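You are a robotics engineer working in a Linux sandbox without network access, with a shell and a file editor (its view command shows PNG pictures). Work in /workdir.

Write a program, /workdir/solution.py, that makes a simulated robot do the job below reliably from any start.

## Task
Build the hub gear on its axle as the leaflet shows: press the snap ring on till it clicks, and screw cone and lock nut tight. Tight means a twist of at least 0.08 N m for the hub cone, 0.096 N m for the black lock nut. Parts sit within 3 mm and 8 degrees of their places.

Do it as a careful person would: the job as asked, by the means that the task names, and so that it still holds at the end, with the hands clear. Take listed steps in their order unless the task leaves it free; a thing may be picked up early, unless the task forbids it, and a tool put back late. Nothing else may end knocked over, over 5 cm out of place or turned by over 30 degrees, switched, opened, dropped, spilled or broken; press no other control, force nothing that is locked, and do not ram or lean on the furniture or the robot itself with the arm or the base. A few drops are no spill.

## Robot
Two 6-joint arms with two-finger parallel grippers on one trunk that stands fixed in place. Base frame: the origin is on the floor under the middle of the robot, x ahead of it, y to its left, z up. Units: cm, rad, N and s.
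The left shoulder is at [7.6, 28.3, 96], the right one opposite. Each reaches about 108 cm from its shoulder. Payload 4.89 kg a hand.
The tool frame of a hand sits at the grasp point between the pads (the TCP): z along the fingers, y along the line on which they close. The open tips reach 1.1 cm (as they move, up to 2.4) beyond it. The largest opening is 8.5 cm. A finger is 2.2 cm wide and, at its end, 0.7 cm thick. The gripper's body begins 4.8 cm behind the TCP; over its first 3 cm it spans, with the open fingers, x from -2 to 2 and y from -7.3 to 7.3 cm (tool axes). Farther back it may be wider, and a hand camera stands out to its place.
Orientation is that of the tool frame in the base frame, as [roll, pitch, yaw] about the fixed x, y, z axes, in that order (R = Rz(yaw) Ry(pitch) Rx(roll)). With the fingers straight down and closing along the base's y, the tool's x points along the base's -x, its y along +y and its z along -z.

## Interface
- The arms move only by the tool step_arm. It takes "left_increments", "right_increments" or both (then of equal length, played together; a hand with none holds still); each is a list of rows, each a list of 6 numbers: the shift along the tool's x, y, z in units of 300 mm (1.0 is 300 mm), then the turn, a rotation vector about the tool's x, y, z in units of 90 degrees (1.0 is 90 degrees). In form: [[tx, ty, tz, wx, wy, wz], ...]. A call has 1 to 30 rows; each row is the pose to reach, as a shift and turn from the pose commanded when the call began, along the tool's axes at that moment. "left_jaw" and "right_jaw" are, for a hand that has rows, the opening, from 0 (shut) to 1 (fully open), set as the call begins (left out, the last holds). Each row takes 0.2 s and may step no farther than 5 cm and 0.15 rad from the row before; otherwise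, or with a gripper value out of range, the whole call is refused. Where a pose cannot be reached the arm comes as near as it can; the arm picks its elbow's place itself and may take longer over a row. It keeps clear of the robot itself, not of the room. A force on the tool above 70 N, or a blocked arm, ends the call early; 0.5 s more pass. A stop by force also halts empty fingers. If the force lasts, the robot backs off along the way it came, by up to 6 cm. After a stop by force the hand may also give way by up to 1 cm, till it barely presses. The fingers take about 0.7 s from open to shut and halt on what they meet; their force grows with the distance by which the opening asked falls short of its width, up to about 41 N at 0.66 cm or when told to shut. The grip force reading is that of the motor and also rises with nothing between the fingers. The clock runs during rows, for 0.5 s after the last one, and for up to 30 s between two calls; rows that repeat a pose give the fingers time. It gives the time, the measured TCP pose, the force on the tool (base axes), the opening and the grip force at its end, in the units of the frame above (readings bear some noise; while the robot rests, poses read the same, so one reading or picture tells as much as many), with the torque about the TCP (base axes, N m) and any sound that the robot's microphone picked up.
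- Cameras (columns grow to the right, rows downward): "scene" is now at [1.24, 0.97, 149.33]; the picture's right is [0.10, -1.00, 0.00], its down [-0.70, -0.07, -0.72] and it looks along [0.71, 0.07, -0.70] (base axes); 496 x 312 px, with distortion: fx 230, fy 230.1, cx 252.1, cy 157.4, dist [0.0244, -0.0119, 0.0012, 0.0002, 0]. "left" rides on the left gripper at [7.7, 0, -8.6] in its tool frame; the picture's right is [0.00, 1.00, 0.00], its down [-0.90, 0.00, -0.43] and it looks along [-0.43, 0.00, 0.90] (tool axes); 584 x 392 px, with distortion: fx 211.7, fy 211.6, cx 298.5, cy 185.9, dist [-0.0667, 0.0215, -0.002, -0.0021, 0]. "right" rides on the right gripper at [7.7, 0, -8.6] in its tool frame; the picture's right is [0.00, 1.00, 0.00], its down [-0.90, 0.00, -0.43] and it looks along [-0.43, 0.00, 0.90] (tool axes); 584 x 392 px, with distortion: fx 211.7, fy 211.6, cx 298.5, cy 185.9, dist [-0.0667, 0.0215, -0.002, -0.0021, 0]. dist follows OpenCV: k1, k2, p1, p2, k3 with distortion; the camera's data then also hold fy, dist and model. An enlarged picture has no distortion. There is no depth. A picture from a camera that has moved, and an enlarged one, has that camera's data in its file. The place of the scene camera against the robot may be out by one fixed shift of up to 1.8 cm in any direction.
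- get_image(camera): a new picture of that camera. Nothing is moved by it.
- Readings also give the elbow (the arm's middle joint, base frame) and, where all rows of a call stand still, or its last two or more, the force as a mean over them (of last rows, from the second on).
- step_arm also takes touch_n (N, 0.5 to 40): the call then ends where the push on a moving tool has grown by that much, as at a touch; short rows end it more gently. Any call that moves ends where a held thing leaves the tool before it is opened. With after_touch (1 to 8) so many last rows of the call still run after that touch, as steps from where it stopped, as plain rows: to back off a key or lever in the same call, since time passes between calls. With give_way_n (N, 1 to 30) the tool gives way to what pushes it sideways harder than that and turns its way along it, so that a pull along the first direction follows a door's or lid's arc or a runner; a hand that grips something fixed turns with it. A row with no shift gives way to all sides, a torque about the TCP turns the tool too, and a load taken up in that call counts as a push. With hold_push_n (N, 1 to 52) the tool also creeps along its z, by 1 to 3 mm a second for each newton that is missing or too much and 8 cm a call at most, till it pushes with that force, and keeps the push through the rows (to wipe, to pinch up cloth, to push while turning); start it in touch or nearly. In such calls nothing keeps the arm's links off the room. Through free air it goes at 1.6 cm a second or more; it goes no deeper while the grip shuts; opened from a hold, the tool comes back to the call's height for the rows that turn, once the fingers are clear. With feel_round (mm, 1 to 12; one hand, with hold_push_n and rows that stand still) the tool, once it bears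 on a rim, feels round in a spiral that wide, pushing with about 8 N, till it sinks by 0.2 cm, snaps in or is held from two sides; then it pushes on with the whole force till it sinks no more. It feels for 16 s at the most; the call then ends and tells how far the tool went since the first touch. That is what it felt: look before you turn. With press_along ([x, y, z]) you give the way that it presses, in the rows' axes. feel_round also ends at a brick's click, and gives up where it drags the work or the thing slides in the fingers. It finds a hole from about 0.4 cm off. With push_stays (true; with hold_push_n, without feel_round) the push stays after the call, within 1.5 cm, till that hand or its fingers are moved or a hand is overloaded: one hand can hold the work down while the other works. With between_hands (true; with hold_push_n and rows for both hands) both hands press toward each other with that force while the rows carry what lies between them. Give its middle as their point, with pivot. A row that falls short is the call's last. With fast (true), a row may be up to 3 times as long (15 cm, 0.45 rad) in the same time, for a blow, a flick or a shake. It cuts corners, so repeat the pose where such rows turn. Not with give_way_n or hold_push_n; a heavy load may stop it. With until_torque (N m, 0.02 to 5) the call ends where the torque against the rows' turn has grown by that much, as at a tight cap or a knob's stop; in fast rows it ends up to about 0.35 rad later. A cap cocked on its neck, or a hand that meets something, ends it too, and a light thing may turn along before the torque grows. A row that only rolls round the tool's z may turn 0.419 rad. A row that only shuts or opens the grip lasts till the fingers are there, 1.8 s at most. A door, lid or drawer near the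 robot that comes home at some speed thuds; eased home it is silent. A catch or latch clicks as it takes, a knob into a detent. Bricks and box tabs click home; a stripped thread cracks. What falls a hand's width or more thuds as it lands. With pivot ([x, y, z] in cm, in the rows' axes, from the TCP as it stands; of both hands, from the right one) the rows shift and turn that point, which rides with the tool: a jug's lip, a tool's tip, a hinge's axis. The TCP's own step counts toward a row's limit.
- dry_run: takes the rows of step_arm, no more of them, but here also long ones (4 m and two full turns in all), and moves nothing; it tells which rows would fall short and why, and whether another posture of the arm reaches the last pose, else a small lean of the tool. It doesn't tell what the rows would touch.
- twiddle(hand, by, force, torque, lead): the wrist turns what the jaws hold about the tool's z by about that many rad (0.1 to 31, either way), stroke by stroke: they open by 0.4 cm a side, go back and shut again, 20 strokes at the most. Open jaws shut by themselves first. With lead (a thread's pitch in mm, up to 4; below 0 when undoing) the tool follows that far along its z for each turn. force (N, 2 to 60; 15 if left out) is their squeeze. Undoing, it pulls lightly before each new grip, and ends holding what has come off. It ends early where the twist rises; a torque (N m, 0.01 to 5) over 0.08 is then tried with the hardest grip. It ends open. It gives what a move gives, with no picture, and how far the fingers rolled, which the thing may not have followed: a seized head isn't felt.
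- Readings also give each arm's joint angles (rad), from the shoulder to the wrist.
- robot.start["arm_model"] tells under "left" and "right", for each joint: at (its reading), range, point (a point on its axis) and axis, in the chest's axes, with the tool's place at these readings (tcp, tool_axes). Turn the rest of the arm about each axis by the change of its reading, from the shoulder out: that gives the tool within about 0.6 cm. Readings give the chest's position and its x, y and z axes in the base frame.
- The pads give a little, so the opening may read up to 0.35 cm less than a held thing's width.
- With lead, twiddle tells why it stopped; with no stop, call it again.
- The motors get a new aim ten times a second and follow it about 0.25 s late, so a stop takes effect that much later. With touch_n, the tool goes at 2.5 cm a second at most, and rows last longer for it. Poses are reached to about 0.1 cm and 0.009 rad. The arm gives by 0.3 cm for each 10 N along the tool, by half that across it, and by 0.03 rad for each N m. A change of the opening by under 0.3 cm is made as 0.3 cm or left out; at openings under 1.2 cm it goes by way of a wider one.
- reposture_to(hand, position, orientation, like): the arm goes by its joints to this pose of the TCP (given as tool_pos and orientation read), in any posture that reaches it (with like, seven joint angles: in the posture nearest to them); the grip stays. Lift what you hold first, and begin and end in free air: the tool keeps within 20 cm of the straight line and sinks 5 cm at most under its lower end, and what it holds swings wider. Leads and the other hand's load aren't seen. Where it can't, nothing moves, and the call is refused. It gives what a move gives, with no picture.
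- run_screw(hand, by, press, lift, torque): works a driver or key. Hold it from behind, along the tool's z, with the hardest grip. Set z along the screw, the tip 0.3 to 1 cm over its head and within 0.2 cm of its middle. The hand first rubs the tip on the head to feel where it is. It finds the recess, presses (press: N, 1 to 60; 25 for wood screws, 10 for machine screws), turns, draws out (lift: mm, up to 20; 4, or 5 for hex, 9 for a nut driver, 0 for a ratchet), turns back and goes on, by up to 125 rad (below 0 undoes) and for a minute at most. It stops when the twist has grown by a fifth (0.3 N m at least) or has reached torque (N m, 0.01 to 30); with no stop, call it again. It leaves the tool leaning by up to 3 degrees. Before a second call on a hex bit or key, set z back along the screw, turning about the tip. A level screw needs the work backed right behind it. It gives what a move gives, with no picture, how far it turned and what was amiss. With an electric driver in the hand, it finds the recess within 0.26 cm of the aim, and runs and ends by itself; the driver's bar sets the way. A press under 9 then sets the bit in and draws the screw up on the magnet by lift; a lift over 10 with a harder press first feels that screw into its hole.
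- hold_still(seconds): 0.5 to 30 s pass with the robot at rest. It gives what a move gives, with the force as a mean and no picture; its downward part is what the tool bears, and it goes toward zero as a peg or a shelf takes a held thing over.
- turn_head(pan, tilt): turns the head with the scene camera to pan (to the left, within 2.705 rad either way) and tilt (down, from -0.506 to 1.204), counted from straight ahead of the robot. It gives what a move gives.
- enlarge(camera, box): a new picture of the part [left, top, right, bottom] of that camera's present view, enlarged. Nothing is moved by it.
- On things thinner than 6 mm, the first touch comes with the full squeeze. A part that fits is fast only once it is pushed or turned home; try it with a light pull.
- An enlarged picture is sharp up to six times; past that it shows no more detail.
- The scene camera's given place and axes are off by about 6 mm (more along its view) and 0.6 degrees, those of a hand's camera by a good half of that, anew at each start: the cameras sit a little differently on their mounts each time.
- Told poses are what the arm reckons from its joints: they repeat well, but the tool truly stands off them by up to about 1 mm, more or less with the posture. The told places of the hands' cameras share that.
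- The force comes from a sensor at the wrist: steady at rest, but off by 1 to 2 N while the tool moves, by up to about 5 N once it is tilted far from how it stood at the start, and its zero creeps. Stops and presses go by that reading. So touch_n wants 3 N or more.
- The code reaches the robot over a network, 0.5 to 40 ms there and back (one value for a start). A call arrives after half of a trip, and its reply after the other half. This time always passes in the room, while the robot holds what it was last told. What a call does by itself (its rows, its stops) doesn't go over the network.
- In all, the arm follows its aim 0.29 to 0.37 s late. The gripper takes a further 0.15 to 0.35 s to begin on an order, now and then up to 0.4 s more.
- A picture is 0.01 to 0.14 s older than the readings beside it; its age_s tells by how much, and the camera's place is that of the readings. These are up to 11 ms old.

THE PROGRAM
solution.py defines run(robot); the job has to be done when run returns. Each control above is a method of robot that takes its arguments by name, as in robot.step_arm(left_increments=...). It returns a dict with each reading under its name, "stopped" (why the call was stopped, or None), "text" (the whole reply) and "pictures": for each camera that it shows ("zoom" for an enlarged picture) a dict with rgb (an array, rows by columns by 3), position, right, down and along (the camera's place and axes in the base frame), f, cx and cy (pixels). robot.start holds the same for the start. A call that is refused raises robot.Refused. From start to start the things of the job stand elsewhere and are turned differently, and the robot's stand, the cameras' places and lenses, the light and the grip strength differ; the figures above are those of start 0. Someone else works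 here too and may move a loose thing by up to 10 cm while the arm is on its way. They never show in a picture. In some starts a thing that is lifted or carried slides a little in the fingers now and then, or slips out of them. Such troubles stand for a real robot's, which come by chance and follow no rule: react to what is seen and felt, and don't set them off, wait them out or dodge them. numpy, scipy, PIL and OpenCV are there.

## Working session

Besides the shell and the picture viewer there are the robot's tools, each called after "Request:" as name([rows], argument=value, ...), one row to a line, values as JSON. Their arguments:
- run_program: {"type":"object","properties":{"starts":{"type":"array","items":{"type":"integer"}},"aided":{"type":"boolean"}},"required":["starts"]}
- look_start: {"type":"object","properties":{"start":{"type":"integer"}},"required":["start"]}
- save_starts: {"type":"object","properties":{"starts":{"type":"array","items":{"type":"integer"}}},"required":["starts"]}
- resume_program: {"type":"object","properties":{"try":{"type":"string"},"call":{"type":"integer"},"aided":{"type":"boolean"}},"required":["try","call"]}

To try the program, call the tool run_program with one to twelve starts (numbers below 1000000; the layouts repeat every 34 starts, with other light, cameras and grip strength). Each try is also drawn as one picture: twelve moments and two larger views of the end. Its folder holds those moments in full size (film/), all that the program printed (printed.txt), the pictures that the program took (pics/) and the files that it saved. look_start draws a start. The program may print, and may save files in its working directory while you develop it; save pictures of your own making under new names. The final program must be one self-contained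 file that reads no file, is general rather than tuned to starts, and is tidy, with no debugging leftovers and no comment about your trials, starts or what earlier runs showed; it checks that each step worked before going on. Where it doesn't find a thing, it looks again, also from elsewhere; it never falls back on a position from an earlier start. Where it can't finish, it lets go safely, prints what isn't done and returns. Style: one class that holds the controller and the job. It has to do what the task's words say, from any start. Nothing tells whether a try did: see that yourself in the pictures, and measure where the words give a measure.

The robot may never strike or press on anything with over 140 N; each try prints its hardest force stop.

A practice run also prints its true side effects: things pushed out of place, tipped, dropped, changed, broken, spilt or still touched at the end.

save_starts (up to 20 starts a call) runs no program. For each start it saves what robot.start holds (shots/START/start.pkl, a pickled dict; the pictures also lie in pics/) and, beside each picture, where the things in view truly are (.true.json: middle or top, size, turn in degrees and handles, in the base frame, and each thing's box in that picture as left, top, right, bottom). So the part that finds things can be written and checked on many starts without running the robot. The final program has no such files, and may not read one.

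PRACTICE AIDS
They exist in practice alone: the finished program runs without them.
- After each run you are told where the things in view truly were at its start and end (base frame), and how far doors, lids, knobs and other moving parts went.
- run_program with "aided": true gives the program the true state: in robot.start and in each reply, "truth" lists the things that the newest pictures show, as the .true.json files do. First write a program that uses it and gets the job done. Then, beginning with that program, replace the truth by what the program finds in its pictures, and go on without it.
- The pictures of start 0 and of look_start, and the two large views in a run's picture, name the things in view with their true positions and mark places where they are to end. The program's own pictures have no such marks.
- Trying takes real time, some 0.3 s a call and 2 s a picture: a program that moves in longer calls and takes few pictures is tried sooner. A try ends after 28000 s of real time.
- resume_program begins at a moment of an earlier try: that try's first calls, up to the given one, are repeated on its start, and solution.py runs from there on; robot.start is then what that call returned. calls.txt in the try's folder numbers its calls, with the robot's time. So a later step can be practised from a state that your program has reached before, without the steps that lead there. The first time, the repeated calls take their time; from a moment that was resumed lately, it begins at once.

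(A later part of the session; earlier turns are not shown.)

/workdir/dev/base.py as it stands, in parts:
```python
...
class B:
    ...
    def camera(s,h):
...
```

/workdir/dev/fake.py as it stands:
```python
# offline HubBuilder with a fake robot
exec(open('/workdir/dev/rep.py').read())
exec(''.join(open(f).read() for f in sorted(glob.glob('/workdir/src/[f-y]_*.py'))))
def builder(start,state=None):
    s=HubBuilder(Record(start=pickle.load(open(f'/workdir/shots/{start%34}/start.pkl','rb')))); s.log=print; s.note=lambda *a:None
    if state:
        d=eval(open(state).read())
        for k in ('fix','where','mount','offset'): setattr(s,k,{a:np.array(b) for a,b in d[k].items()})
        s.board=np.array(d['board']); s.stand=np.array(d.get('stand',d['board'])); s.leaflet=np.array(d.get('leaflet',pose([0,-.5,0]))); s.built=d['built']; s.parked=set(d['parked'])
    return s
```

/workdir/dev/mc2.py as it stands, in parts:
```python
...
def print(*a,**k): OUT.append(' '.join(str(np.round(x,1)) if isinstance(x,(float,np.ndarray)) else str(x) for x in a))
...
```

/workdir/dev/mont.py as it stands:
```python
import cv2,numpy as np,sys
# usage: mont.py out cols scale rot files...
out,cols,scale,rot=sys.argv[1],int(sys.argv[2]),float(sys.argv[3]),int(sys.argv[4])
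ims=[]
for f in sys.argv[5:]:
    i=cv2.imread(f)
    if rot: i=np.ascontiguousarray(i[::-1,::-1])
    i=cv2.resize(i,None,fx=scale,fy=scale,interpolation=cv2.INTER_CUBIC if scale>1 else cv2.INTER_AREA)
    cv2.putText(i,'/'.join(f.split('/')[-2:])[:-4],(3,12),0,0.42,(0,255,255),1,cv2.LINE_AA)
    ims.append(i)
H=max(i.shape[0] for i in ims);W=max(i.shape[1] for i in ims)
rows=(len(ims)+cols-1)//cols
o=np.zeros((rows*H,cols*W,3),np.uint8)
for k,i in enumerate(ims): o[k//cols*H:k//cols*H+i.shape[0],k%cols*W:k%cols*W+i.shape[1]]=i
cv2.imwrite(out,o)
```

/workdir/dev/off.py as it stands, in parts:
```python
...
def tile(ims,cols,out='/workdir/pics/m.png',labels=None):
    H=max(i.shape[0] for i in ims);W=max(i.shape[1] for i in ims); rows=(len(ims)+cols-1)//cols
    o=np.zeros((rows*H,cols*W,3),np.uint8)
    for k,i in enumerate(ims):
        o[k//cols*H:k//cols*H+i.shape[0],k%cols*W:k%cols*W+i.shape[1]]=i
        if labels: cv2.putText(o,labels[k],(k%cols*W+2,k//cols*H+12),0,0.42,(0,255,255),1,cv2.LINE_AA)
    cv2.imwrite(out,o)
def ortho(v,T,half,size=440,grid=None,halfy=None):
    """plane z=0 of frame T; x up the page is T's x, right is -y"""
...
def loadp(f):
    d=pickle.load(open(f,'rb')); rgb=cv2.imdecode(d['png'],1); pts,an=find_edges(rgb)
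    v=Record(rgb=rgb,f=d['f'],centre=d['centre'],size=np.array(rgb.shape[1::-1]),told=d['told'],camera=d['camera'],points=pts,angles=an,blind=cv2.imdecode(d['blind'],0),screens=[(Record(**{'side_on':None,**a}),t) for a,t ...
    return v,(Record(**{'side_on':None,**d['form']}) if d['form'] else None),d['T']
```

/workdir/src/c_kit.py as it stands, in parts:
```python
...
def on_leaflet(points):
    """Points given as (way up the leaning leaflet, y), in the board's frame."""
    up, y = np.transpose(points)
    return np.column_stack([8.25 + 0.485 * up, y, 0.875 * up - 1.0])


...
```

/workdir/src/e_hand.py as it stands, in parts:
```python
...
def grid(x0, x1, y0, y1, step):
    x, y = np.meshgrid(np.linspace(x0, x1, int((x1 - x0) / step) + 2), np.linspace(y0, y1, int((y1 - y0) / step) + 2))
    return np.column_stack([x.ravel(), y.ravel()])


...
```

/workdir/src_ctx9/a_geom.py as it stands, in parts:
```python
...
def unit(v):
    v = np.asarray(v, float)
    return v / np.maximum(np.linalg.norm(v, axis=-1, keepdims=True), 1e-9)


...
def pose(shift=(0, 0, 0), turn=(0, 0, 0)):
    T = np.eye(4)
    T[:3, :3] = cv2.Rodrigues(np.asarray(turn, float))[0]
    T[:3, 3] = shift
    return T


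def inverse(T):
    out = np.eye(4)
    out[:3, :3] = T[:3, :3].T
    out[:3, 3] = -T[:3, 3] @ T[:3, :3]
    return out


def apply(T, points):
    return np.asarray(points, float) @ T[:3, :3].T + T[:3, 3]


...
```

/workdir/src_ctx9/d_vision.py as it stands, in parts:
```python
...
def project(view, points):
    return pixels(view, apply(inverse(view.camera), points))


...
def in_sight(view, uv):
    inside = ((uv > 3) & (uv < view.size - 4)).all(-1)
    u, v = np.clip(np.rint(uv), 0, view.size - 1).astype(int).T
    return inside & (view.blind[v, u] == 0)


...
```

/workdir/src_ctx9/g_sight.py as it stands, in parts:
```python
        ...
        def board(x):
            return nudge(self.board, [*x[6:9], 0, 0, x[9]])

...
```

Request:
run_program(starts=[20,21,22,23,24,25,26,27,28,29], aided=false)

```text
start 20: the program ran to its end; ended at 1474 s after 589 calls; force stops 0; side effects: none; picture: runs/027_start20/film.png
truly, at the start (base frame, cm): planet carrier middle [80.7, 12.3, 76.6], turned -89.0 degrees; sun gear middle [81.3, 18.6, 76.1], turned -89.0 degrees; planet gear middle [67.1, 9.4, 76.1], turned -89.0 degrees; planet gear middle [67.0, 14.4, 76.1], turned -89.0 degrees; planet gear middle [66.9, 19.4, 76.1], turned -89.0 degrees; planet gear middle [66.8, 24.4, 76.1], turned -89.0 degrees; carrier plate middle [73.4, 11.5, 76.4], turned -89.0 degrees; gear ring middle [87.8, 31.9, 75.1], turned -152.0 degrees; clutch middle [73.9, 18.8, 76.2], turned -89.0 degrees; clutch spring middle [62.9, 0.6, 74.7], turned 49.0 degrees; spring collar middle [69.5, 29.7, 76.2], turned -89.0 degrees; ball ring middle [80.7, -8.9, 75.9], turned -89.0 degrees; ball cage middle [81.1, -17.7, 76.3], turned -89.0 degrees; driver middle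 [80.9, -26.1, 76.3], turned -89.0 degrees; hub sprocket middle [70.5, -10.3, 76.1], turned -89.0 degrees; lock washer middle [66.3, -21.6, 76.2], turned -89.0 degrees
truly, at the end (base frame, cm): planet carrier middle [77.4, 1.4, 80.8], turned -90.0 degrees; sun gear middle [77.4, 1.4, 81.0], turned -112.0 degrees; planet gear middle [78.5, 2.5, 81.0], turned -46.0 degrees; planet gear middle [76.3, 2.5, 81.0], turned -113.0 degrees; planet gear middle [76.3, 0.3, 81.0], turned -23.0 degrees; planet gear middle [78.5, 0.2, 81.0], turned -136.0 degrees; carrier plate middle [77.3, 1.4, 81.9], turned -91.0 degrees; gear ring middle [77.4, 1.4, 81.6], turned -167.0 degrees; clutch middle [77.3, 1.4, 82.8], turned -90.0 degrees; clutch spring middle [77.3, 1.4, 84.0], turned 34.0 degrees; spring collar middle [77.4, 1.4, 84.9], turned -104.0 degrees; ball ring middle [77.4, 1.4, 83.0], turned -89.0 degrees; ball cage middle [77.4, 1.4, 83.5], turned -69.0 degrees; driver middle [77.4, 1.5, 84.4], turned -74.0 degrees; hub sprocket middle [77.4, 1.5, 84.5], turned -66.0 degrees; lock washer middle [77.3, 1.4, 86.6], turned -74.0 degrees
The hub is built.

start 21: the program ran to its end; ended at 1703 s after 638 calls; force stops 0; side effects: none; picture: runs/027_start21/film.png
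truly, at the start (base frame, cm): planet carrier middle [91.9, 6.8, 76.6], turned -99.0 degrees; sun gear middle [93.6, 12.9, 76.1], turned -99.0 degrees; planet gear middle [77.9, 6.3, 76.1], turned -99.0 degrees; planet gear middle [78.7, 11.3, 76.1], turned -99.0 degrees; planet gear middle [79.5, 16.2, 76.1], turned -99.0 degrees; planet gear middle [80.3, 21.1, 76.1], turned -99.0 degrees; carrier plate middle [84.6, 7.3, 76.4], turned -99.0 degrees; gear ring middle [90.5, 27.4, 76.3], turned -28.0 degrees; clutch middle [86.3, 14.4, 76.2], turned -99.0 degrees; clutch spring middle [79.0, -3.2, 75.9], turned -101.0 degrees; spring collar middle [83.8, 25.9, 76.2], turned -99.0 degrees; ball ring middle [88.3, -14.1, 75.9], turned -99.0 degrees; ball cage middle [87.2, -22.8, 76.3], turned -99.0 degrees; driver middle [93.1, -30.7, 75.2], turned 64.0 degrees; hub sprocket middle [78.0, -13.6, 76.1], turned -99.0 degrees; lock washer middle [71.9, -24.1, 76.2], turned -99.0 degrees
truly, at the end (base frame, cm): planet carrier middle [86.7, -3.3, 80.8], turned -100.0 degrees; sun gear middle [86.7, -3.3, 81.0], turned -120.0 degrees; planet gear middle [88.0, -2.4, 81.0], turned -101.0 degrees; planet gear middle [85.8, -2.0, 81.0], turned -145.0 degrees; planet gear middle [85.4, -4.2, 81.0], turned -99.0 degrees; planet gear middle [87.6, -4.6, 81.0], turned 58.0 degrees; carrier plate middle [86.7, -3.3, 81.9], turned -100.0 degrees; gear ring middle [86.8, -3.3, 81.6], turned -43.0 degrees; clutch middle [86.7, -3.3, 82.8], turned -101.0 degrees; spring collar middle [86.8, -3.3, 84.9], turned -114.0 degrees; ball ring middle [86.8, -3.3, 83.0], turned -84.0 degrees; ball cage middle [86.7, -3.3, 83.5], turned -77.0 degrees; driver middle [86.7, -3.3, 84.4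], turned 64.0 degrees; hub sprocket middle [86.7, -3.3, 84.5], turned -99.0 degrees; lock washer middle [86.8, -3.3, 86.6], turned -86.0 degrees; snap ring middle [86.7, -3.3, 85.2], turned -100.0 degrees
hub cone: the hub cone is not where it was
hub cone: the hub cone sits badly in the fingers
The hub is built.

start 22: the program ran to its end; ended at 1475 s after 582 calls; force stops 0; side effects: none; picture: runs/027_start22/film.png
truly, at the start (base frame, cm): planet carrier middle [76.7, 35.1, 76.6], turned -77.0 degrees; sun gear middle [75.9, 41.3, 76.1], turned -77.0 degrees; planet gear middle [64.0, 29.2, 76.1], turned -77.0 degrees; planet gear middle [62.8, 34.1, 76.1], turned -77.0 degrees; planet gear middle [61.6, 39.0, 76.1], turned -77.0 degrees; planet gear middle [60.5, 43.8, 76.1], turned -77.0 degrees; carrier plate middle [69.7, 32.7, 76.4], turned -77.0 degrees; gear ring middle [80.9, 55.1, 75.1], turned -9.0 degrees; clutch middle [68.6, 39.9, 76.2], turned -77.0 degrees; clutch spring middle [69.9, 56.3, 74.7], turned 60.0 degrees; spring collar middle [61.9, 49.6, 76.2], turned -77.0 degrees; ball ring middle [67.9, 19.0, 75.9], turned -79.0 degrees; ball cage middle [83.7, 5.9, 76.3], turned -77.0 degrees; driver middle [85.3, -2.4, 76.3], turned -77.0 degrees; hub sprocket middle [71.7, 10.8, 76.1], turned -77.0 degrees; lock washer middle [70.0, -1.2, 76.2], turned -77.0 degrees
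truly, at the end (base frame, cm): planet carrier middle [75.8, 23.8, 80.8], turned -78.0 degrees; sun gear middle [75.7, 23.7, 81.0], turned -96.0 degrees; planet gear middle [74.4, 24.6, 81.0], turned -100.0 degrees; planet gear middle [74.9, 22.4, 81.0], turned -11.0 degrees; planet gear middle [77.1, 22.9, 81.0], turned -123.0 degrees; carrier plate middle [75.7, 23.7, 81.9], turned -78.0 degrees; gear ring middle [75.9, 23.7, 81.6], turned -25.0 degrees; clutch middle [75.8, 23.8, 82.8], turned -78.0 degrees; clutch spring middle [75.7, 23.7, 84.0], turned 129.0 degrees; spring collar middle [75.8, 23.7, 84.9], turned -92.0 degrees; ball ring middle [75.9, 23.7, 83.0], turned -79.0 degrees; driver middle [75.9, 23.7, 84.4], turned -62.0 degrees; hub sprocket middle [75.9, 23.7, 84.5], turned -54.0 degrees; lock washer middle [75.8, 23.7, 86.6], turned -63.0 degrees; snap ring middle [75.9, 23.7, 85.2], turned -76.0 degrees; hub cone middle [75.8, 23.7, 85.9], turned -72.0 degrees
The hub is built.

start 23: the program ran to its end; ended at 1529 s after 600 calls; force stops 0; side effects: none; picture: runs/027_start23/film.png
truly, at the start (base frame, cm): planet carrier middle [90.0, 27.5, 76.6], turned -76.0 degrees; sun gear middle [89.2, 33.8, 76.1], turned -76.0 degrees; planet gear middle [77.4, 21.6, 76.1], turned -76.0 degrees; planet gear middle [76.2, 26.5, 76.1], turned -76.0 degrees; planet gear middle [75.0, 31.3, 76.1], turned -76.0 degrees; planet gear middle [73.8, 36.2, 76.1], turned -76.0 degrees; carrier plate middle [83.1, 25.1, 76.4], turned -76.0 degrees; gear ring middle [85.7, 42.2, 76.3], turned -76.0 degrees; clutch middle [82.0, 32.3, 76.2], turned -76.0 degrees; clutch spring middle [70.7, 42.4, 75.9], turned 41.0 degrees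; spring collar middle [75.2, 42.0, 76.2], turned -76.0 degrees; ball ring middle [94.8, 6.8, 75.9], turned -76.0 degrees; ball cage middle [97.1, -1.7, 76.3], turned -76.0 degrees; driver middle [106.4, -11.0, 75.2], turned 93.0 degrees; hub sprocket middle [85.1, 3.2, 76.1], turned -76.0 degrees; lock washer middle [83.6, -8.8, 76.2], turned -76.0 degrees
truly, at the end (base frame, cm): planet carrier middle [89.3, 16.1, 80.8], turned -76.0 degrees; sun gear middle [89.2, 16.1, 81.0], turned -97.0 degrees; planet gear middle [90.1, 17.5, 81.0], turned -31.0 degrees; planet gear middle [87.9, 16.9, 81.0], turned -97.0 degrees; planet gear middle [88.4, 14.8, 81.0], turned -7.0 degrees; planet gear middle [90.6, 15.4, 81.0], turned -121.0 degrees; carrier plate middle [89.2, 16.1, 81.9], turned -76.0 degrees; gear ring middle [89.3, 16.1, 81.6], turned -91.0 degrees; clutch middle [89.2, 16.2, 82.8], turned -75.0 degrees; clutch spring middle [89.2, 16.1, 84.0], turned 26.0 degrees; spring collar middle [89.3, 16.1, 84.9], turned -90.0 degrees; ball ring middle [89.3, 16.1, 83.0], turned -61.0 degrees; driver middle [89.4, 16.2, 84.4], turned 108.0 degrees; hub sprocket middle [89.4, 16.2, 84.5], turned -76.0 degrees; lock washer middle [89.2, 16.1, 86.6], turned -44.0 degrees; snap ring middle [89.4, 16.2, 85.2], turned -76.0 degrees
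The hub is built.

start 24: the program ran to its end; ended at 1540 s after 607 calls; force stops 0; side effects: none; picture: runs/027_start24/film.png
truly, at the start (base frame, cm): planet carrier middle [96.2, 36.6, 75.4], turned 74.0 degrees; sun gear middle [90.1, 27.1, 76.1], turned -84.0 degrees; planet gear middle [76.7, 16.7, 76.1], turned -84.0 degrees; planet gear middle [76.2, 21.7, 76.1], turned -84.0 degrees; planet gear middle [75.7, 26.7, 76.1], turned -84.0 degrees; planet gear middle [75.2, 31.7, 76.1], turned -84.0 degrees; carrier plate middle [82.8, 19.4, 76.4], turned -84.0 degrees; gear ring middle [87.8, 36.0, 76.3], turned -84.0 degrees; clutch middle [82.7, 26.7, 76.2], turned -84.0 degrees; clutch spring middle [71.3, 25.5, 74.7], turned -98.0 degrees; spring collar middle [77.3, 37.2, 76.2], turned -84.0 degrees; ball ring middle [91.8, -0.3, 75.9], turned -84.0 degrees; ball cage middle [93.0, -9.0, 76.3], turned -84.0 degrees; driver middle [101.0, -16.3, 75.2], turned 98.0 degrees; hub sprocket middle [81.8, -2.5, 76.1], turned -84.0 degrees; lock washer middle [78.6, -14.2, 76.2], turned -84.0 degrees
truly, at the end (base frame, cm): planet carrier middle [87.7, 9.7, 80.8], turned 94.0 degrees; sun gear middle [87.6, 9.7, 81.0], turned -109.0 degrees; planet gear middle [86.5, 10.8, 81.0], turned -131.0 degrees; planet gear middle [86.6, 8.5, 81.0], turned -41.0 degrees; planet gear middle [88.8, 8.7, 81.0], turned -108.0 degrees; planet gear middle [88.7, 10.9, 81.0], turned 139.0 degrees; carrier plate middle [87.7, 9.7, 81.9], turned -86.0 degrees; gear ring middle [87.7, 9.7, 81.6], turned -99.0 degrees; clutch middle [87.7, 9.7, 82.8], turned -86.0 degrees; clutch spring middle [87.6, 9.7, 84.0], turned -111.0 degrees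; spring collar middle [87.7, 9.7, 84.9], turned -101.0 degrees; ball ring middle [87.7, 9.7, 83.0], turned -69.0 degrees; ball cage middle [87.8, 9.7, 83.5], turned -144.0 degrees; driver middle [87.8, 9.7, 84.4], turned 97.0 degrees; hub sprocket middle [87.8, 9.7, 84.5], turned -62.0 degrees; lock washer middle [87.7, 9.7, 86.6], turned -71.0 degrees
The hub is built.

start 25: the program ran to its end; ended at 1679 s after 613 calls; force stops 0; side effects: none; picture: runs/027_start25/film.png
truly, at the start (base frame, cm): planet carrier middle [91.4, 7.7, 76.6], turned -88.0 degrees; sun gear middle [91.9, 14.0, 76.1], turned -88.0 degrees; planet gear middle [77.8, 4.6, 76.1], turned -88.0 degrees; planet gear middle [77.7, 9.6, 76.1], turned -88.0 degrees; planet gear middle [77.5, 14.6, 76.1], turned -88.0 degrees; planet gear middle [77.4, 19.6, 76.1], turned -88.0 degrees; carrier plate middle [84.1, 6.8, 76.4], turned -88.0 degrees; gear ring middle [98.1, 24.6, 75.1], turned 40.0 degrees; clutch middle [84.5, 14.1, 76.2], turned -88.0 degrees; clutch spring middle [77.3, 1.5, 75.9], turned -75.0 degrees; spring collar middle [79.9, 25.0, 76.2], turned -88.0 degrees; ball ring middle [91.7, -13.5, 75.9], turned -88.0 degrees; ball cage middle [92.3, -22.3, 76.3], turned -88.0 degrees; driver middle [99.7, -34.7, 75.2], turned 98.0 degrees; hub sprocket middle [81.6, -15.0, 76.1], turned -88.0 degrees; lock washer middle [77.5, -26.4, 76.2], turned -88.0 degrees
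truly, at the end (base frame, cm): planet carrier middle [88.2, -3.2, 80.8], turned -176.0 degrees; sun gear middle [88.2, -3.2, 81.0], turned 4.0 degrees; planet gear middle [89.4, -4.3, 81.0], turned 68.0 degrees; planet gear middle [89.2, -2.1, 81.0], turned -64.0 degrees; planet gear middle [87.0, -2.2, 81.0], turned -131.0 degrees; planet gear middle [87.2, -4.4, 81.0], turned -63.0 degrees; carrier plate middle [88.2, -3.2, 81.9], turned -86.0 degrees; gear ring middle [88.2, -3.1, 81.6], turned 26.0 degrees; clutch middle [88.2, -3.2, 82.8], turned 98.0 degrees; clutch spring middle [88.2, -3.2, 84.0], turned 125.0 degrees; spring collar middle [88.2, -3.2, 84.9], turned 32.0 degrees; ball ring middle [88.2, -3.1, 83.0], turned -88.0 degrees; ball cage middle [88.2, -3.2, 83.5], turned -68.0 degrees; driver middle [88.2, -3.2, 84.4], turned 128.0 degrees; hub sprocket middle [88.2, -3.2, 84.5], turned -66.0 degrees; lock washer middle [88.1, -3.2, 86.6], turned -74.0 degrees
The hub is built.

start 26: the program ran to its end; ended at 1577 s after 607 calls; force stops 0; side effects: none; picture: runs/027_start26/film.png
truly, at the start (base frame, cm): planet carrier middle [92.9, 25.0, 76.6], turned -82.0 degrees; sun gear middle [92.7, 31.3, 76.1], turned -82.0 degrees; planet gear middle [79.6, 20.5, 76.1], turned -82.0 degrees; planet gear middle [79.0, 25.5, 76.1], turned -82.0 degrees; planet gear middle [78.3, 30.5, 76.1], turned -82.0 degrees; planet gear middle [77.7, 35.4, 76.1], turned -82.0 degrees; carrier plate middle [85.7, 23.4, 76.4], turned -82.0 degrees; gear ring middle [97.0, 42.2, 75.8], turned -132.0 degrees; clutch middle [85.4, 30.7, 76.2], turned -82.0 degrees; clutch spring middle [74.9, 40.7, 75.9], turned -104.0 degrees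; spring collar middle [79.7, 41.0, 76.2], turned -82.0 degrees; ball ring middle [95.3, 4.0, 75.9], turned -82.0 degrees; ball cage middle [96.8, -4.7, 76.3], turned -82.0 degrees; driver middle [104.4, -12.9, 75.5], turned 35.0 degrees; hub sprocket middle [85.4, 1.4, 76.1], turned -82.0 degrees; lock washer middle [82.5, -10.3, 76.2], turned -82.0 degrees
truly, at the end (base frame, cm): planet carrier middle [90.8, 13.9, 80.8], turned -84.0 degrees; sun gear middle [90.8, 13.9, 81.0], turned -101.0 degrees; planet gear middle [91.8, 15.1, 81.0], turned 164.0 degrees; planet gear middle [89.6, 14.9, 81.0], turned -106.0 degrees; planet gear middle [89.8, 12.7, 81.0], turned -18.0 degrees; planet gear middle [92.1, 12.9, 81.0], turned 52.0 degrees; carrier plate middle [90.8, 13.9, 81.9], turned -83.0 degrees; gear ring middle [90.9, 13.9, 81.6], turned 152.0 degrees; clutch middle [90.8, 13.9, 82.8], turned -83.0 degrees; clutch spring middle [90.9, 13.8, 84.0], turned 26.0 degrees; spring collar middle [90.8, 13.8, 84.9], turned -98.0 degrees; ball ring middle [91.0, 13.9, 83.0], turned -116.0 degrees; ball cage middle [90.9, 13.9, 83.5], turned -125.0 degrees; driver middle [90.9, 13.8, 84.4], turned 111.0 degrees; hub sprocket middle [90.9, 13.8, 84.5], turned -83.0 degrees; lock washer middle [90.8, 13.8, 86.6], turned -80.0 degrees
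The hub is built.

start 27: the program ran to its end; ended at 1434 s after 586 calls; force stops 0; side effects: none; picture: runs/027_start27/film.png
truly, at the start (base frame, cm): planet carrier middle [79.3, 12.2, 76.6], turned -88.0 degrees; sun gear middle [79.8, 18.5, 76.1], turned -88.0 degrees; planet gear middle [65.7, 9.0, 76.1], turned -88.0 degrees; planet gear middle [65.5, 14.0, 76.1], turned -88.0 degrees; planet gear middle [65.4, 19.0, 76.1], turned -88.0 degrees; planet gear middle [65.2, 24.0, 76.1], turned -88.0 degrees; carrier plate middle [72.0, 11.2, 76.4], turned -88.0 degrees; gear ring middle [83.5, 29.3, 76.2], turned 84.0 degrees; clutch middle [72.4, 18.6, 76.2], turned -88.0 degrees; clutch spring middle [60.9, -0.8, 74.7], turned -141.0 degrees; spring collar middle [67.7, 29.4, 76.2], turned -88.0 degrees; ball ring middle [79.7, -9.0, 75.9], turned -88.0 degrees; ball cage middle [80.3, -17.8, 76.3], turned -88.0 degrees; driver middle [73.8, -30.6, 76.3], turned -159.0 degrees; hub sprocket middle [69.5, -10.6, 76.1], turned -88.0 degrees; lock washer middle [65.5, -22.0, 76.2], turned -88.0 degrees
truly, at the end (base frame, cm): planet carrier middle [76.2, 1.2, 80.8], turned -89.0 degrees; sun gear middle [76.1, 1.2, 81.0], turned -127.0 degrees; planet gear middle [77.2, 2.4, 81.0], turned -44.0 degrees; planet gear middle [75.0, 2.3, 81.0], turned -111.0 degrees; planet gear middle [75.1, 0.0, 81.0], turned -22.0 degrees; planet gear middle [77.3, 0.1, 81.0], turned -134.0 degrees; carrier plate middle [76.2, 1.2, 81.9], turned -89.0 degrees; gear ring middle [76.2, 1.2, 81.6], turned 53.0 degrees; clutch middle [76.2, 1.2, 82.8], turned -89.0 degrees; clutch spring middle [76.2, 1.2, 84.0], turned -165.0 degrees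; spring collar middle [76.2, 1.3, 84.9], turned -118.0 degrees; ball ring middle [76.2, 1.2, 83.0], turned -87.0 degrees; ball cage middle [76.2, 1.2, 83.5], turned -68.0 degrees; driver middle [76.2, 1.3, 84.4], turned -114.0 degrees; hub sprocket middle [76.2, 1.2, 84.5], turned -65.0 degrees; lock washer middle [76.1, 1.2, 86.6], turned -73.0 degrees
The hub is built.

start 28: the program ran to its end; ended at 1597 s after 635 calls; force stops 0; side effects: none; picture: runs/027_start28/film.png
truly, at the start (base frame, cm): planet carrier middle [79.3, 22.4, 76.7], turned -107.0 degrees; sun gear middle [82.2, 9.3, 76.1], turned -96.0 degrees; planet gear middle [66.9, 1.9, 76.1], turned -96.0 degrees; planet gear middle [67.4, 6.8, 76.1], turned -96.0 degrees; planet gear middle [68.0, 11.8, 76.1], turned -96.0 degrees; planet gear middle [68.5, 16.8, 76.1], turned -96.0 degrees; carrier plate middle [73.5, 3.2, 76.4], turned -96.0 degrees; gear ring middle [65.8, 24.6, 75.9], turned -99.0 degrees; clutch middle [74.8, 10.4, 76.2], turned -96.0 degrees; clutch spring middle [80.0, 13.9, 75.9], turned 21.0 degrees; spring collar middle [71.7, 21.8, 76.2], turned -96.0 degrees; ball ring middle [78.3, -17.9, 75.9], turned -96.0 degrees; ball cage middle [77.7, -26.7, 76.3], turned -96.0 degrees; driver middle [82.4, -37.9, 75.7], turned 31.0 degrees; hub sprocket middle [68.0, -18.1, 76.1], turned -96.0 degrees; lock washer middle [62.5, -28.8, 76.2], turned -96.0 degrees
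truly, at the end (base frame, cm): planet carrier middle [76.3, -7.3, 80.8], turned -98.0 degrees; sun gear middle [76.3, -7.3, 81.0], turned 162.0 degrees; planet gear middle [75.3, -6.0, 81.0], turned -143.0 degrees; planet gear middle [75.0, -8.2, 81.0], turned -31.0 degrees; planet gear middle [77.2, -8.5, 81.0], turned -121.0 degrees; planet gear middle [77.5, -6.3, 81.0], turned 126.0 degrees; carrier plate middle [76.2, -7.2, 81.9], turned -98.0 degrees; gear ring middle [76.3, -7.2, 81.6], turned -114.0 degrees; clutch middle [76.3, -7.2, 82.8], turned -98.0 degrees; clutch spring middle [76.2, -7.3, 84.0], turned 12.0 degrees; spring collar middle [76.2, -7.2, 84.9], turned -112.0 degrees; ball ring middle [76.3, -7.2, 83.0], turned -96.0 degrees; ball cage middle [76.3, -7.2, 83.5], turned -76.0 degrees; driver middle [76.3, -7.2, 84.4], turned 45.0 degrees; hub sprocket middle [76.4, -7.2, 84.5], turned -73.0 degrees; lock washer middle [76.3, -7.2, 86.6], turned -81.0 degrees
sun gear: it slipped out of the fingers
The hub is built.

start 29: the program ran to its end; ended at 1443 s after 623 calls; force stops 0; side effects: none; picture: runs/027_start29/film.png
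truly, at the start (base frame, cm): planet carrier middle [86.7, 5.3, 76.6], turned -90.0 degrees; sun gear middle [87.4, 11.6, 76.1], turned -90.0 degrees; planet gear middle [73.0, 2.5, 76.1], turned -90.0 degrees; planet gear middle [73.0, 7.5, 76.1], turned -90.0 degrees; planet gear middle [73.0, 12.5, 76.1], turned -90.0 degrees; planet gear middle [73.0, 17.5, 76.1], turned -90.0 degrees; carrier plate middle [79.4, 4.6, 76.4], turned -90.0 degrees; gear ring middle [93.9, 20.4, 75.1], turned -76.0 degrees; clutch middle [80.0, 11.9, 76.2], turned -90.0 degrees; clutch spring middle [87.7, 23.5, 75.9], turned -34.0 degrees; spring collar middle [75.7, 22.8, 76.2], turned -90.0 degrees; ball ring middle [73.7, -4.3, 75.9], turned -54.0 degrees; ball cage middle [86.9, -24.7, 76.3], turned -90.0 degrees; driver middle [87.0, -37.5, 76.3], turned -21.0 degrees; hub sprocket middle [76.3, -17.2, 76.1], turned -90.0 degrees; lock washer middle [72.0, -28.5, 76.2], turned -90.0 degrees
truly, at the end (base frame, cm): planet carrier middle [83.3, -5.5, 80.8], turned 3.0 degrees; sun gear middle [83.2, -5.5, 81.0], turned -114.0 degrees; planet gear middle [82.0, -4.4, 81.0], turned -41.0 degrees; planet gear middle [82.2, -6.7, 81.0], turned -81.0 degrees; planet gear middle [84.5, -6.6, 81.0], turned -135.0 degrees; planet gear middle [84.3, -4.4, 81.0], turned -86.0 degrees; carrier plate middle [83.3, -5.5, 81.9], turned -87.0 degrees; gear ring middle [83.3, -5.5, 81.6], turned -76.0 degrees; clutch middle [83.3, -5.5, 82.8], turned -86.0 degrees; clutch spring middle [83.3, -5.5, 84.0], turned -131.0 degrees; spring collar middle [83.3, -5.5, 84.9], turned -120.0 degrees; ball ring middle [83.4, -5.5, 83.0], turned -54.0 degrees; ball cage middle [83.4, -5.5,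 83.5], turned -69.0 degrees; driver middle [83.4, -5.5, 84.4], turned -6.0 degrees; hub sprocket middle [83.4, -5.5, 84.5], turned -67.0 degrees; lock washer middle [72.0, -28.5, 76.2], turned -90.0 degrees
planet carrier: the planet carrier slipped out of the fingers
planet gear 1: it slipped out of the fingers
hub cone: it slipped out of the fingers
hub cone: the hub cone lies out of reach
hub cone: the hub cone lies out of reach
hub cone: the hub cone lies out of reach
hub cone: the hub cone lies out of reach
hub cone: the hub cone lies out of reach
hub cone: the hub cone lies out of reach
hub cone: the hub cone lies out of reach
hub cone: the hub cone lies out of reach
hub cone: the hub cone lies out of reach
Stopped: the hub cone could not be fitted. Not done: hub cone, lock washer, lock nut.
```

```bash
cd /workdir; python3 dev/mont.py pics/m.png 5 0.5 0 $(for k in 20 21 22 23 24 25 26 27 28; do ls runs/027_start$k/pics/*_zoom.png | tail -1; done); tail -22 runs/027_start20/calls.txt | cut -c1-330; ls runs/027_start29/pics/*_zoom.png | tail -70 | xargs -n1 basename | tr '\n' ' '
```

```text
568 1421.0 s step_arm
569 1422.0 s step_arm
570 1438.3 s twiddle
571 1440.4 s step_arm
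572 1442.1 s step_arm
573 1442.1 s enlarge
574 1444.0 s step_arm
575 1444.0 s enlarge
576 1453.7 s step_arm
577 1455.5 s step_arm
578 1456.5 s hold_still
579 1457.6 s hold_still
580 1458.8 s step_arm
581 1459.7 s step_arm
582 1460.7 s hold_still
583 1461.7 s hold_still
584 1462.5 s step_arm
585 1463.5 s hold_still
586 1464.6 s hold_still
587 1465.8 s step_arm
588 1467.9 s step_arm
589 1473.9 s step_arm
473_zoom.png 479_zoom.png 481_zoom.png 483_zoom.png 489_zoom.png 491_zoom.png 492_zoom.png 498_zoom.png 501_zoom.png 509_zoom.png 511_zoom.png 513_zoom.png 516_zoom.png 523_zoom.png 528_zoom.png 530_zoom.png 533_zoom.png 535_zoom.png 537_zoom.png 539_zoom.png 541_zoom.png 543_zoom.png 545_zoom.png 547_zoom.png 550_zoom.png 552_zoom.png 554_zoom.png 556_zoom.png 558_zoom.png 561_zoom.png 565_zoom.png 568_zoom.png 571_zoom.png 573_zoom.png 576_zoom.png 580_zoom.png 582_zoom.png 585_zoom.png 587_zoom.png 590_zoom.png 595_zoom.png 597_zoom.png 600_zoom.png 602_zoom.png 605_zoom.png 609_zoom.png 611_zoom.png 614_zoom.png 616_zoom.png 620_zoom.png 624_zoom.png 626_zoom.png 629_zoom.png 631_zoom.png 634_zoom.png 638_zoom.png 640_zoom.png 643_zoom.png 645_zoom.png 649_zoom.png 653_zoom.png 655_zoom.png 658_zoom.png 660_zoom.png 663_zoom.png 667_zoom.png 669_zoom.png 672_zoom.png 674_zoom.png 678_zoom.png 
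```

View /workdir/pics/m.png

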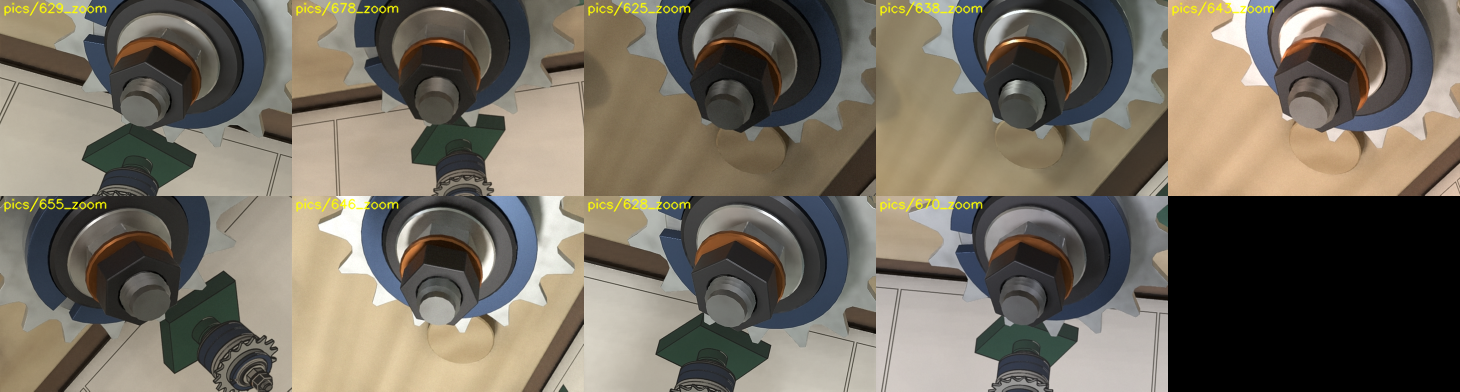

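View /workdir/runs/027_start29/film.png

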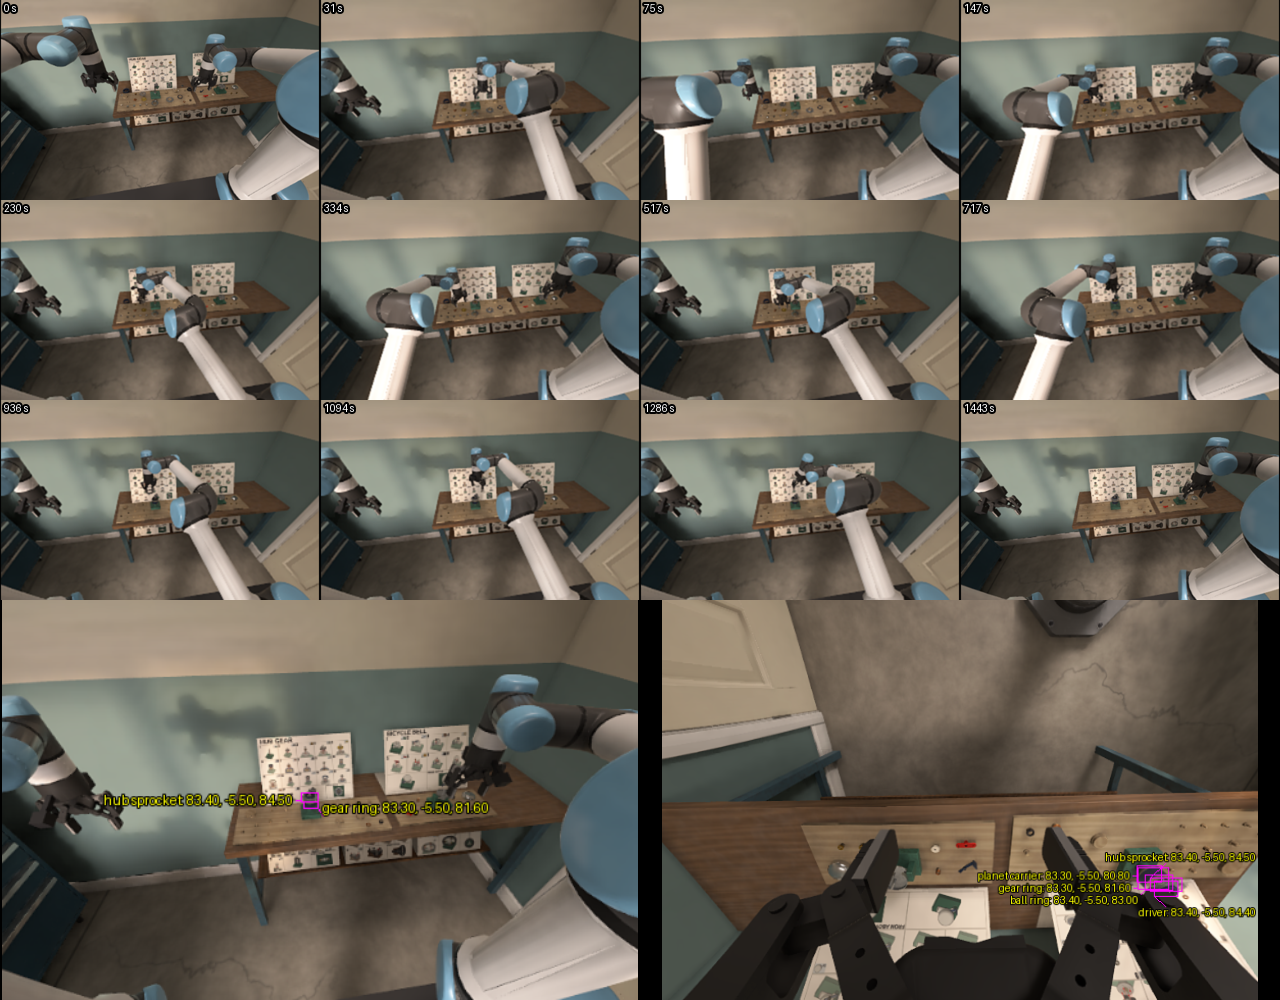

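```bash
cd /workdir && python3 dev/mont.py pics/m.png 4 0.6 0 $(for n in 513 516 523 528 533 537 539 541 543 545 547 550 672 674 678 669; do echo runs/027_start29/pics/${n}_zoom.png; done); cat runs/027_start29/pics/672_zoom.json; grep -n -A12 "^47[0-9] " runs/027_start29/calls.txt | head -30 | tr '\n' ';'
```

```text
{"position": [96.35, -4.94, 99.81], "right": [-0.3425, -0.9395, 0.0013], "down": [-0.9113, 0.3325, 0.2426], "along": [-0.2285, 0.0819, -0.9701], "f": 1264.0, "cx": 206.7, "cy": 270.2, "age_s": 0.025}470:470 1038.8 s step_arm;471:471 1040.0 s step_arm;472:472 1042.1 s step_arm;473:473 1042.2 s enlarge;474:474 1047.9 s step_arm;475:475 1049.2 s step_arm;476:476 1050.3 s step_arm;477:477 1051.8 s step_arm;478:478 1051.9 s enlarge;479:479 1054.3 s step_arm;480-480 1054.3 s enlarge;481-481 1065.0 s step_arm;482-482 1069.3 s step_arm;483-483 1069.3 s enlarge;484-484 1072.5 s step_arm;485-485 1072.5 s enlarge;486-486 1077.0 s step_arm;487-487 1077.0 s enlarge;488-488 1081.0 s step_arm;489-489 1081.0 s enlarge;490-490 1083.4 s step_arm;491-491 1083.5 s enlarge;
```

View /workdir/pics/m.png

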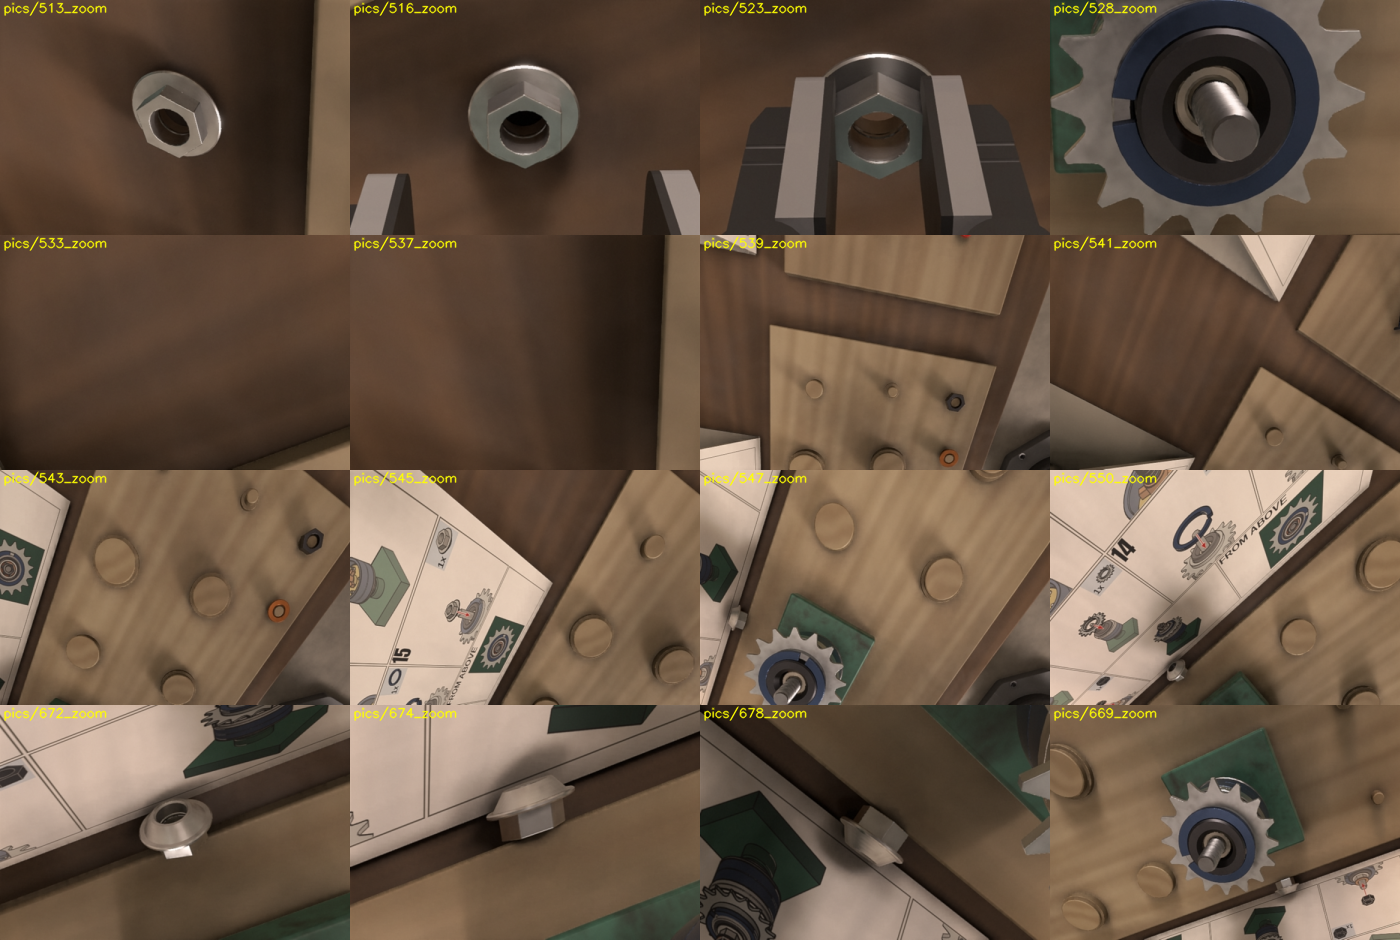

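Request:
save_starts(starts=[20,21,22,23,24,25,26,27,28,29])

```text
shots/20: start.pkl, pics/000_scene.true.json, pics/000_right.true.json, pics/000_left.true.json
shots/21: start.pkl, pics/000_scene.true.json, pics/000_right.true.json, pics/000_left.true.json
shots/22: start.pkl, pics/000_scene.true.json, pics/000_right.true.json, pics/000_left.true.json
shots/23: start.pkl, pics/000_scene.true.json, pics/000_right.true.json, pics/000_left.true.json
shots/24: start.pkl, pics/000_scene.true.json, pics/000_right.true.json, pics/000_left.true.json
shots/25: start.pkl, pics/000_scene.true.json, pics/000_right.true.json, pics/000_left.true.json
shots/26: start.pkl, pics/000_scene.true.json, pics/000_right.true.json, pics/000_left.true.json
shots/27: start.pkl, pics/000_scene.true.json, pics/000_right.true.json, pics/000_left.true.json
shots/28: start.pkl, pics/000_scene.true.json, pics/000_right.true.json, pics/000_left.true.json
shots/29: start.pkl, pics/000_scene.true.json, pics/000_right.true.json, pics/000_left.true.json
```

```bash
cd /workdir && cat > dev/t.py <<'EOF'
exec(open('/workdir/dev/fake.py').read())
ims=[];labels=[]
for d in sorted(glob.glob('/workdir/runs/026_*')):
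    k=int(d.split('start')[1])
    st=sorted(glob.glob(d+'/state_*.txt'),key=lambda f:int(f.split('_')[-1][:-4]))[0]
    s=builder(k,st)
    V=[loadp(f)[0] for f in sorted(glob.glob(d+'/*_tile.pkl'))]
    for c in ([9,-21],[9,21]):
        P=apply(s.board,[*c,-1.2]); v=min(V,key=lambda v:np.linalg.norm((project(v,P)-v.size/2)/v.size)+2*(1-unit(v.camera[:3,3]-P)[2]))
        ims.append(ortho(v,s.board@pose([*c,-1.2]),3,200,1)); labels.append('%d %.1f %.1f'%(k%34,*s.leaflet[:2,3]))
tile(ims,6,labels=labels)
EOF
cd dev && python3 t.py
```

```text
(no output)
```

View /workdir/pics/m.png

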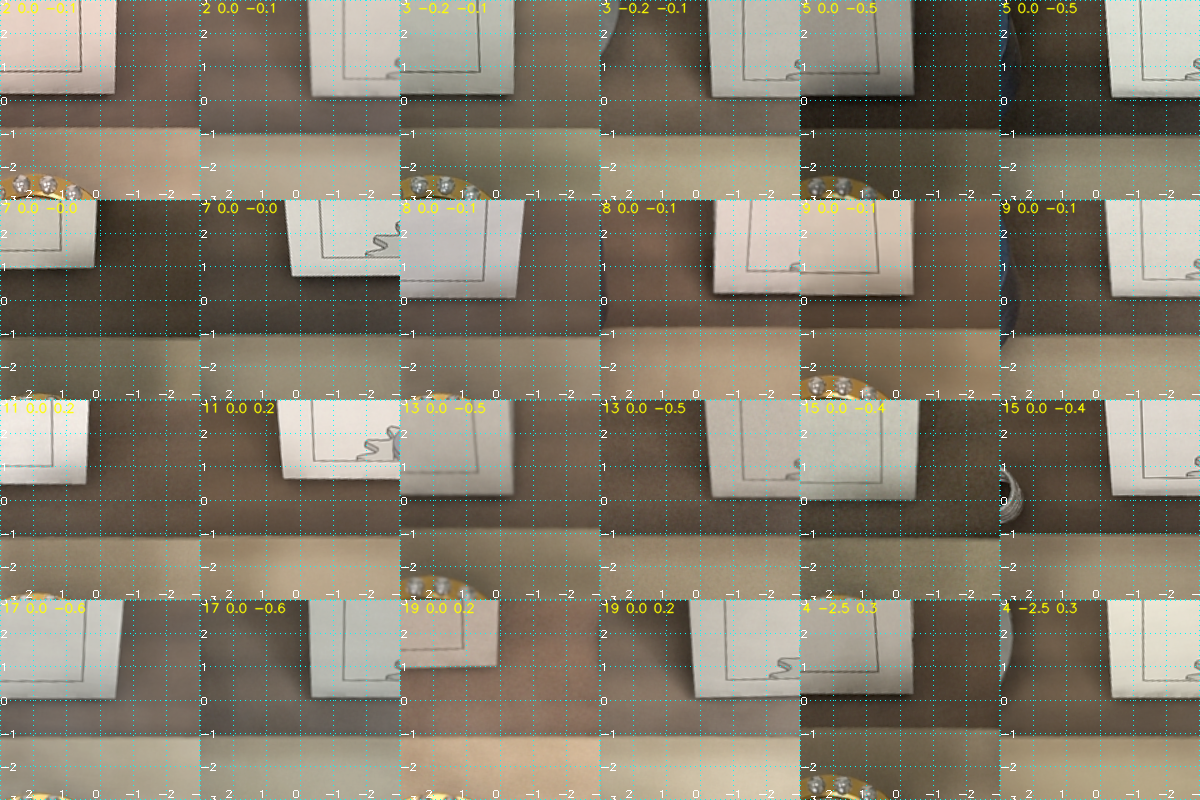

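```bash
cd /workdir && cat > dev/t.py <<'EOF'
exec(open('/workdir/dev/fake.py').read())
sift=cv2.SIFT_create()
for d in sorted(glob.glob('/workdir/runs/026_*')):
    k=int(d.split('start')[1])
    st=sorted(glob.glob(d+'/state_*.txt'),key=lambda f:int(f.split('_')[-1][:-4]))[0]
    s=builder(k,st); ib=inverse(s.board)
    V=[loadp(f)[0] for f in sorted(glob.glob(d+'/*_tile.pkl'))]
    V=[v for v in V if in_sight(v,project(v,apply(s.board,on_leaflet(grid(3,25,-20,20,2))))).sum()>8]
    F=[sift.detectAndCompute(cv2.cvtColor(v.rgb,cv2.COLOR_RGB2GRAY),None) for v in V]; P=[]
    for i,j in combinations(range(len(V)),2):
        if np.linalg.norm((V[i].camera-V[j].camera)[:3,3])<6 or F[i][1] is None or F[j][1] is None or len(F[j][1])<3: continue
        for a,b in cv2.BFMatcher().knnMatch(F[i][1],F[j][1],k=2):
            if a.distance<.7*b.distance:
                o=[(V[i],F[i][0][a.queryIdx].pt),(V[j],F[j][0][a.trainIdx].pt)]; X=tri(o)
                if max(np.linalg.norm(project(v,X)-uv) for v,uv in o)<2: P.append(apply(ib,X))
    P=np.array(P).reshape(-1,3); P=P[(np.abs(P[:,0]-9.6-.554*P[:,2])<1.5)&(np.abs(P[:,1])<21)&(P[:,0]>9.5)]
    if len(P)<10: print(k%34,'few'); continue
    x=least_squares(lambda x:P[:,0]-x[0]-x[1]*P[:,2]-x[2]*P[:,1],[9.6,.55,0],loss='cauchy',f_scale=.08)
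    print(k%34,len(P),'x(z=0) %.2f slope %.3f yaw %.3f'%tuple(x.x),'z range',np.percentile(P[:,2],[5,95]).round(1),'res %.2f'%np.median(np.abs(x.fun)))
EOF
cd dev && python3 t.py
```

```text
2 104 x(z=0) 9.31 slope 0.576 yaw 0.002 z range [0.6 5.2] res 0.02
3 138 x(z=0) 9.31 slope 0.576 yaw -0.002 z range [0.8 5.4] res 0.02
5 104 x(z=0) 9.29 slope 0.578 yaw 0.001 z range [0.8 5.4] res 0.02
7 51 x(z=0) 10.07 slope 0.578 yaw -0.002 z range [0.1 5.3] res 0.02
8 204 x(z=0) 9.31 slope 0.570 yaw -0.003 z range [0.6 5.4] res 0.04
9 109 x(z=0) 9.35 slope 0.570 yaw 0.002 z range [0.5 6. ] res 0.01
11 124 x(z=0) 9.83 slope 0.568 yaw 0.003 z range [0.7 5.4] res 0.03
13 173 x(z=0) 9.30 slope 0.579 yaw -0.002 z range [0.7 5.9] res 0.02
15 132 x(z=0) 9.29 slope 0.577 yaw 0.003 z range [0.6 5.6] res 0.02
17 132 x(z=0) 9.34 slope 0.574 yaw 0.000 z range [0.6 5.4] res 0.02
19 70 x(z=0) 9.75 slope 0.579 yaw -0.023 z range [0.6 5.3] res 0.02
4 71 x(z=0) 9.30 slope 0.581 yaw 0.003 z range [0.8 5.3] res 0.02
```

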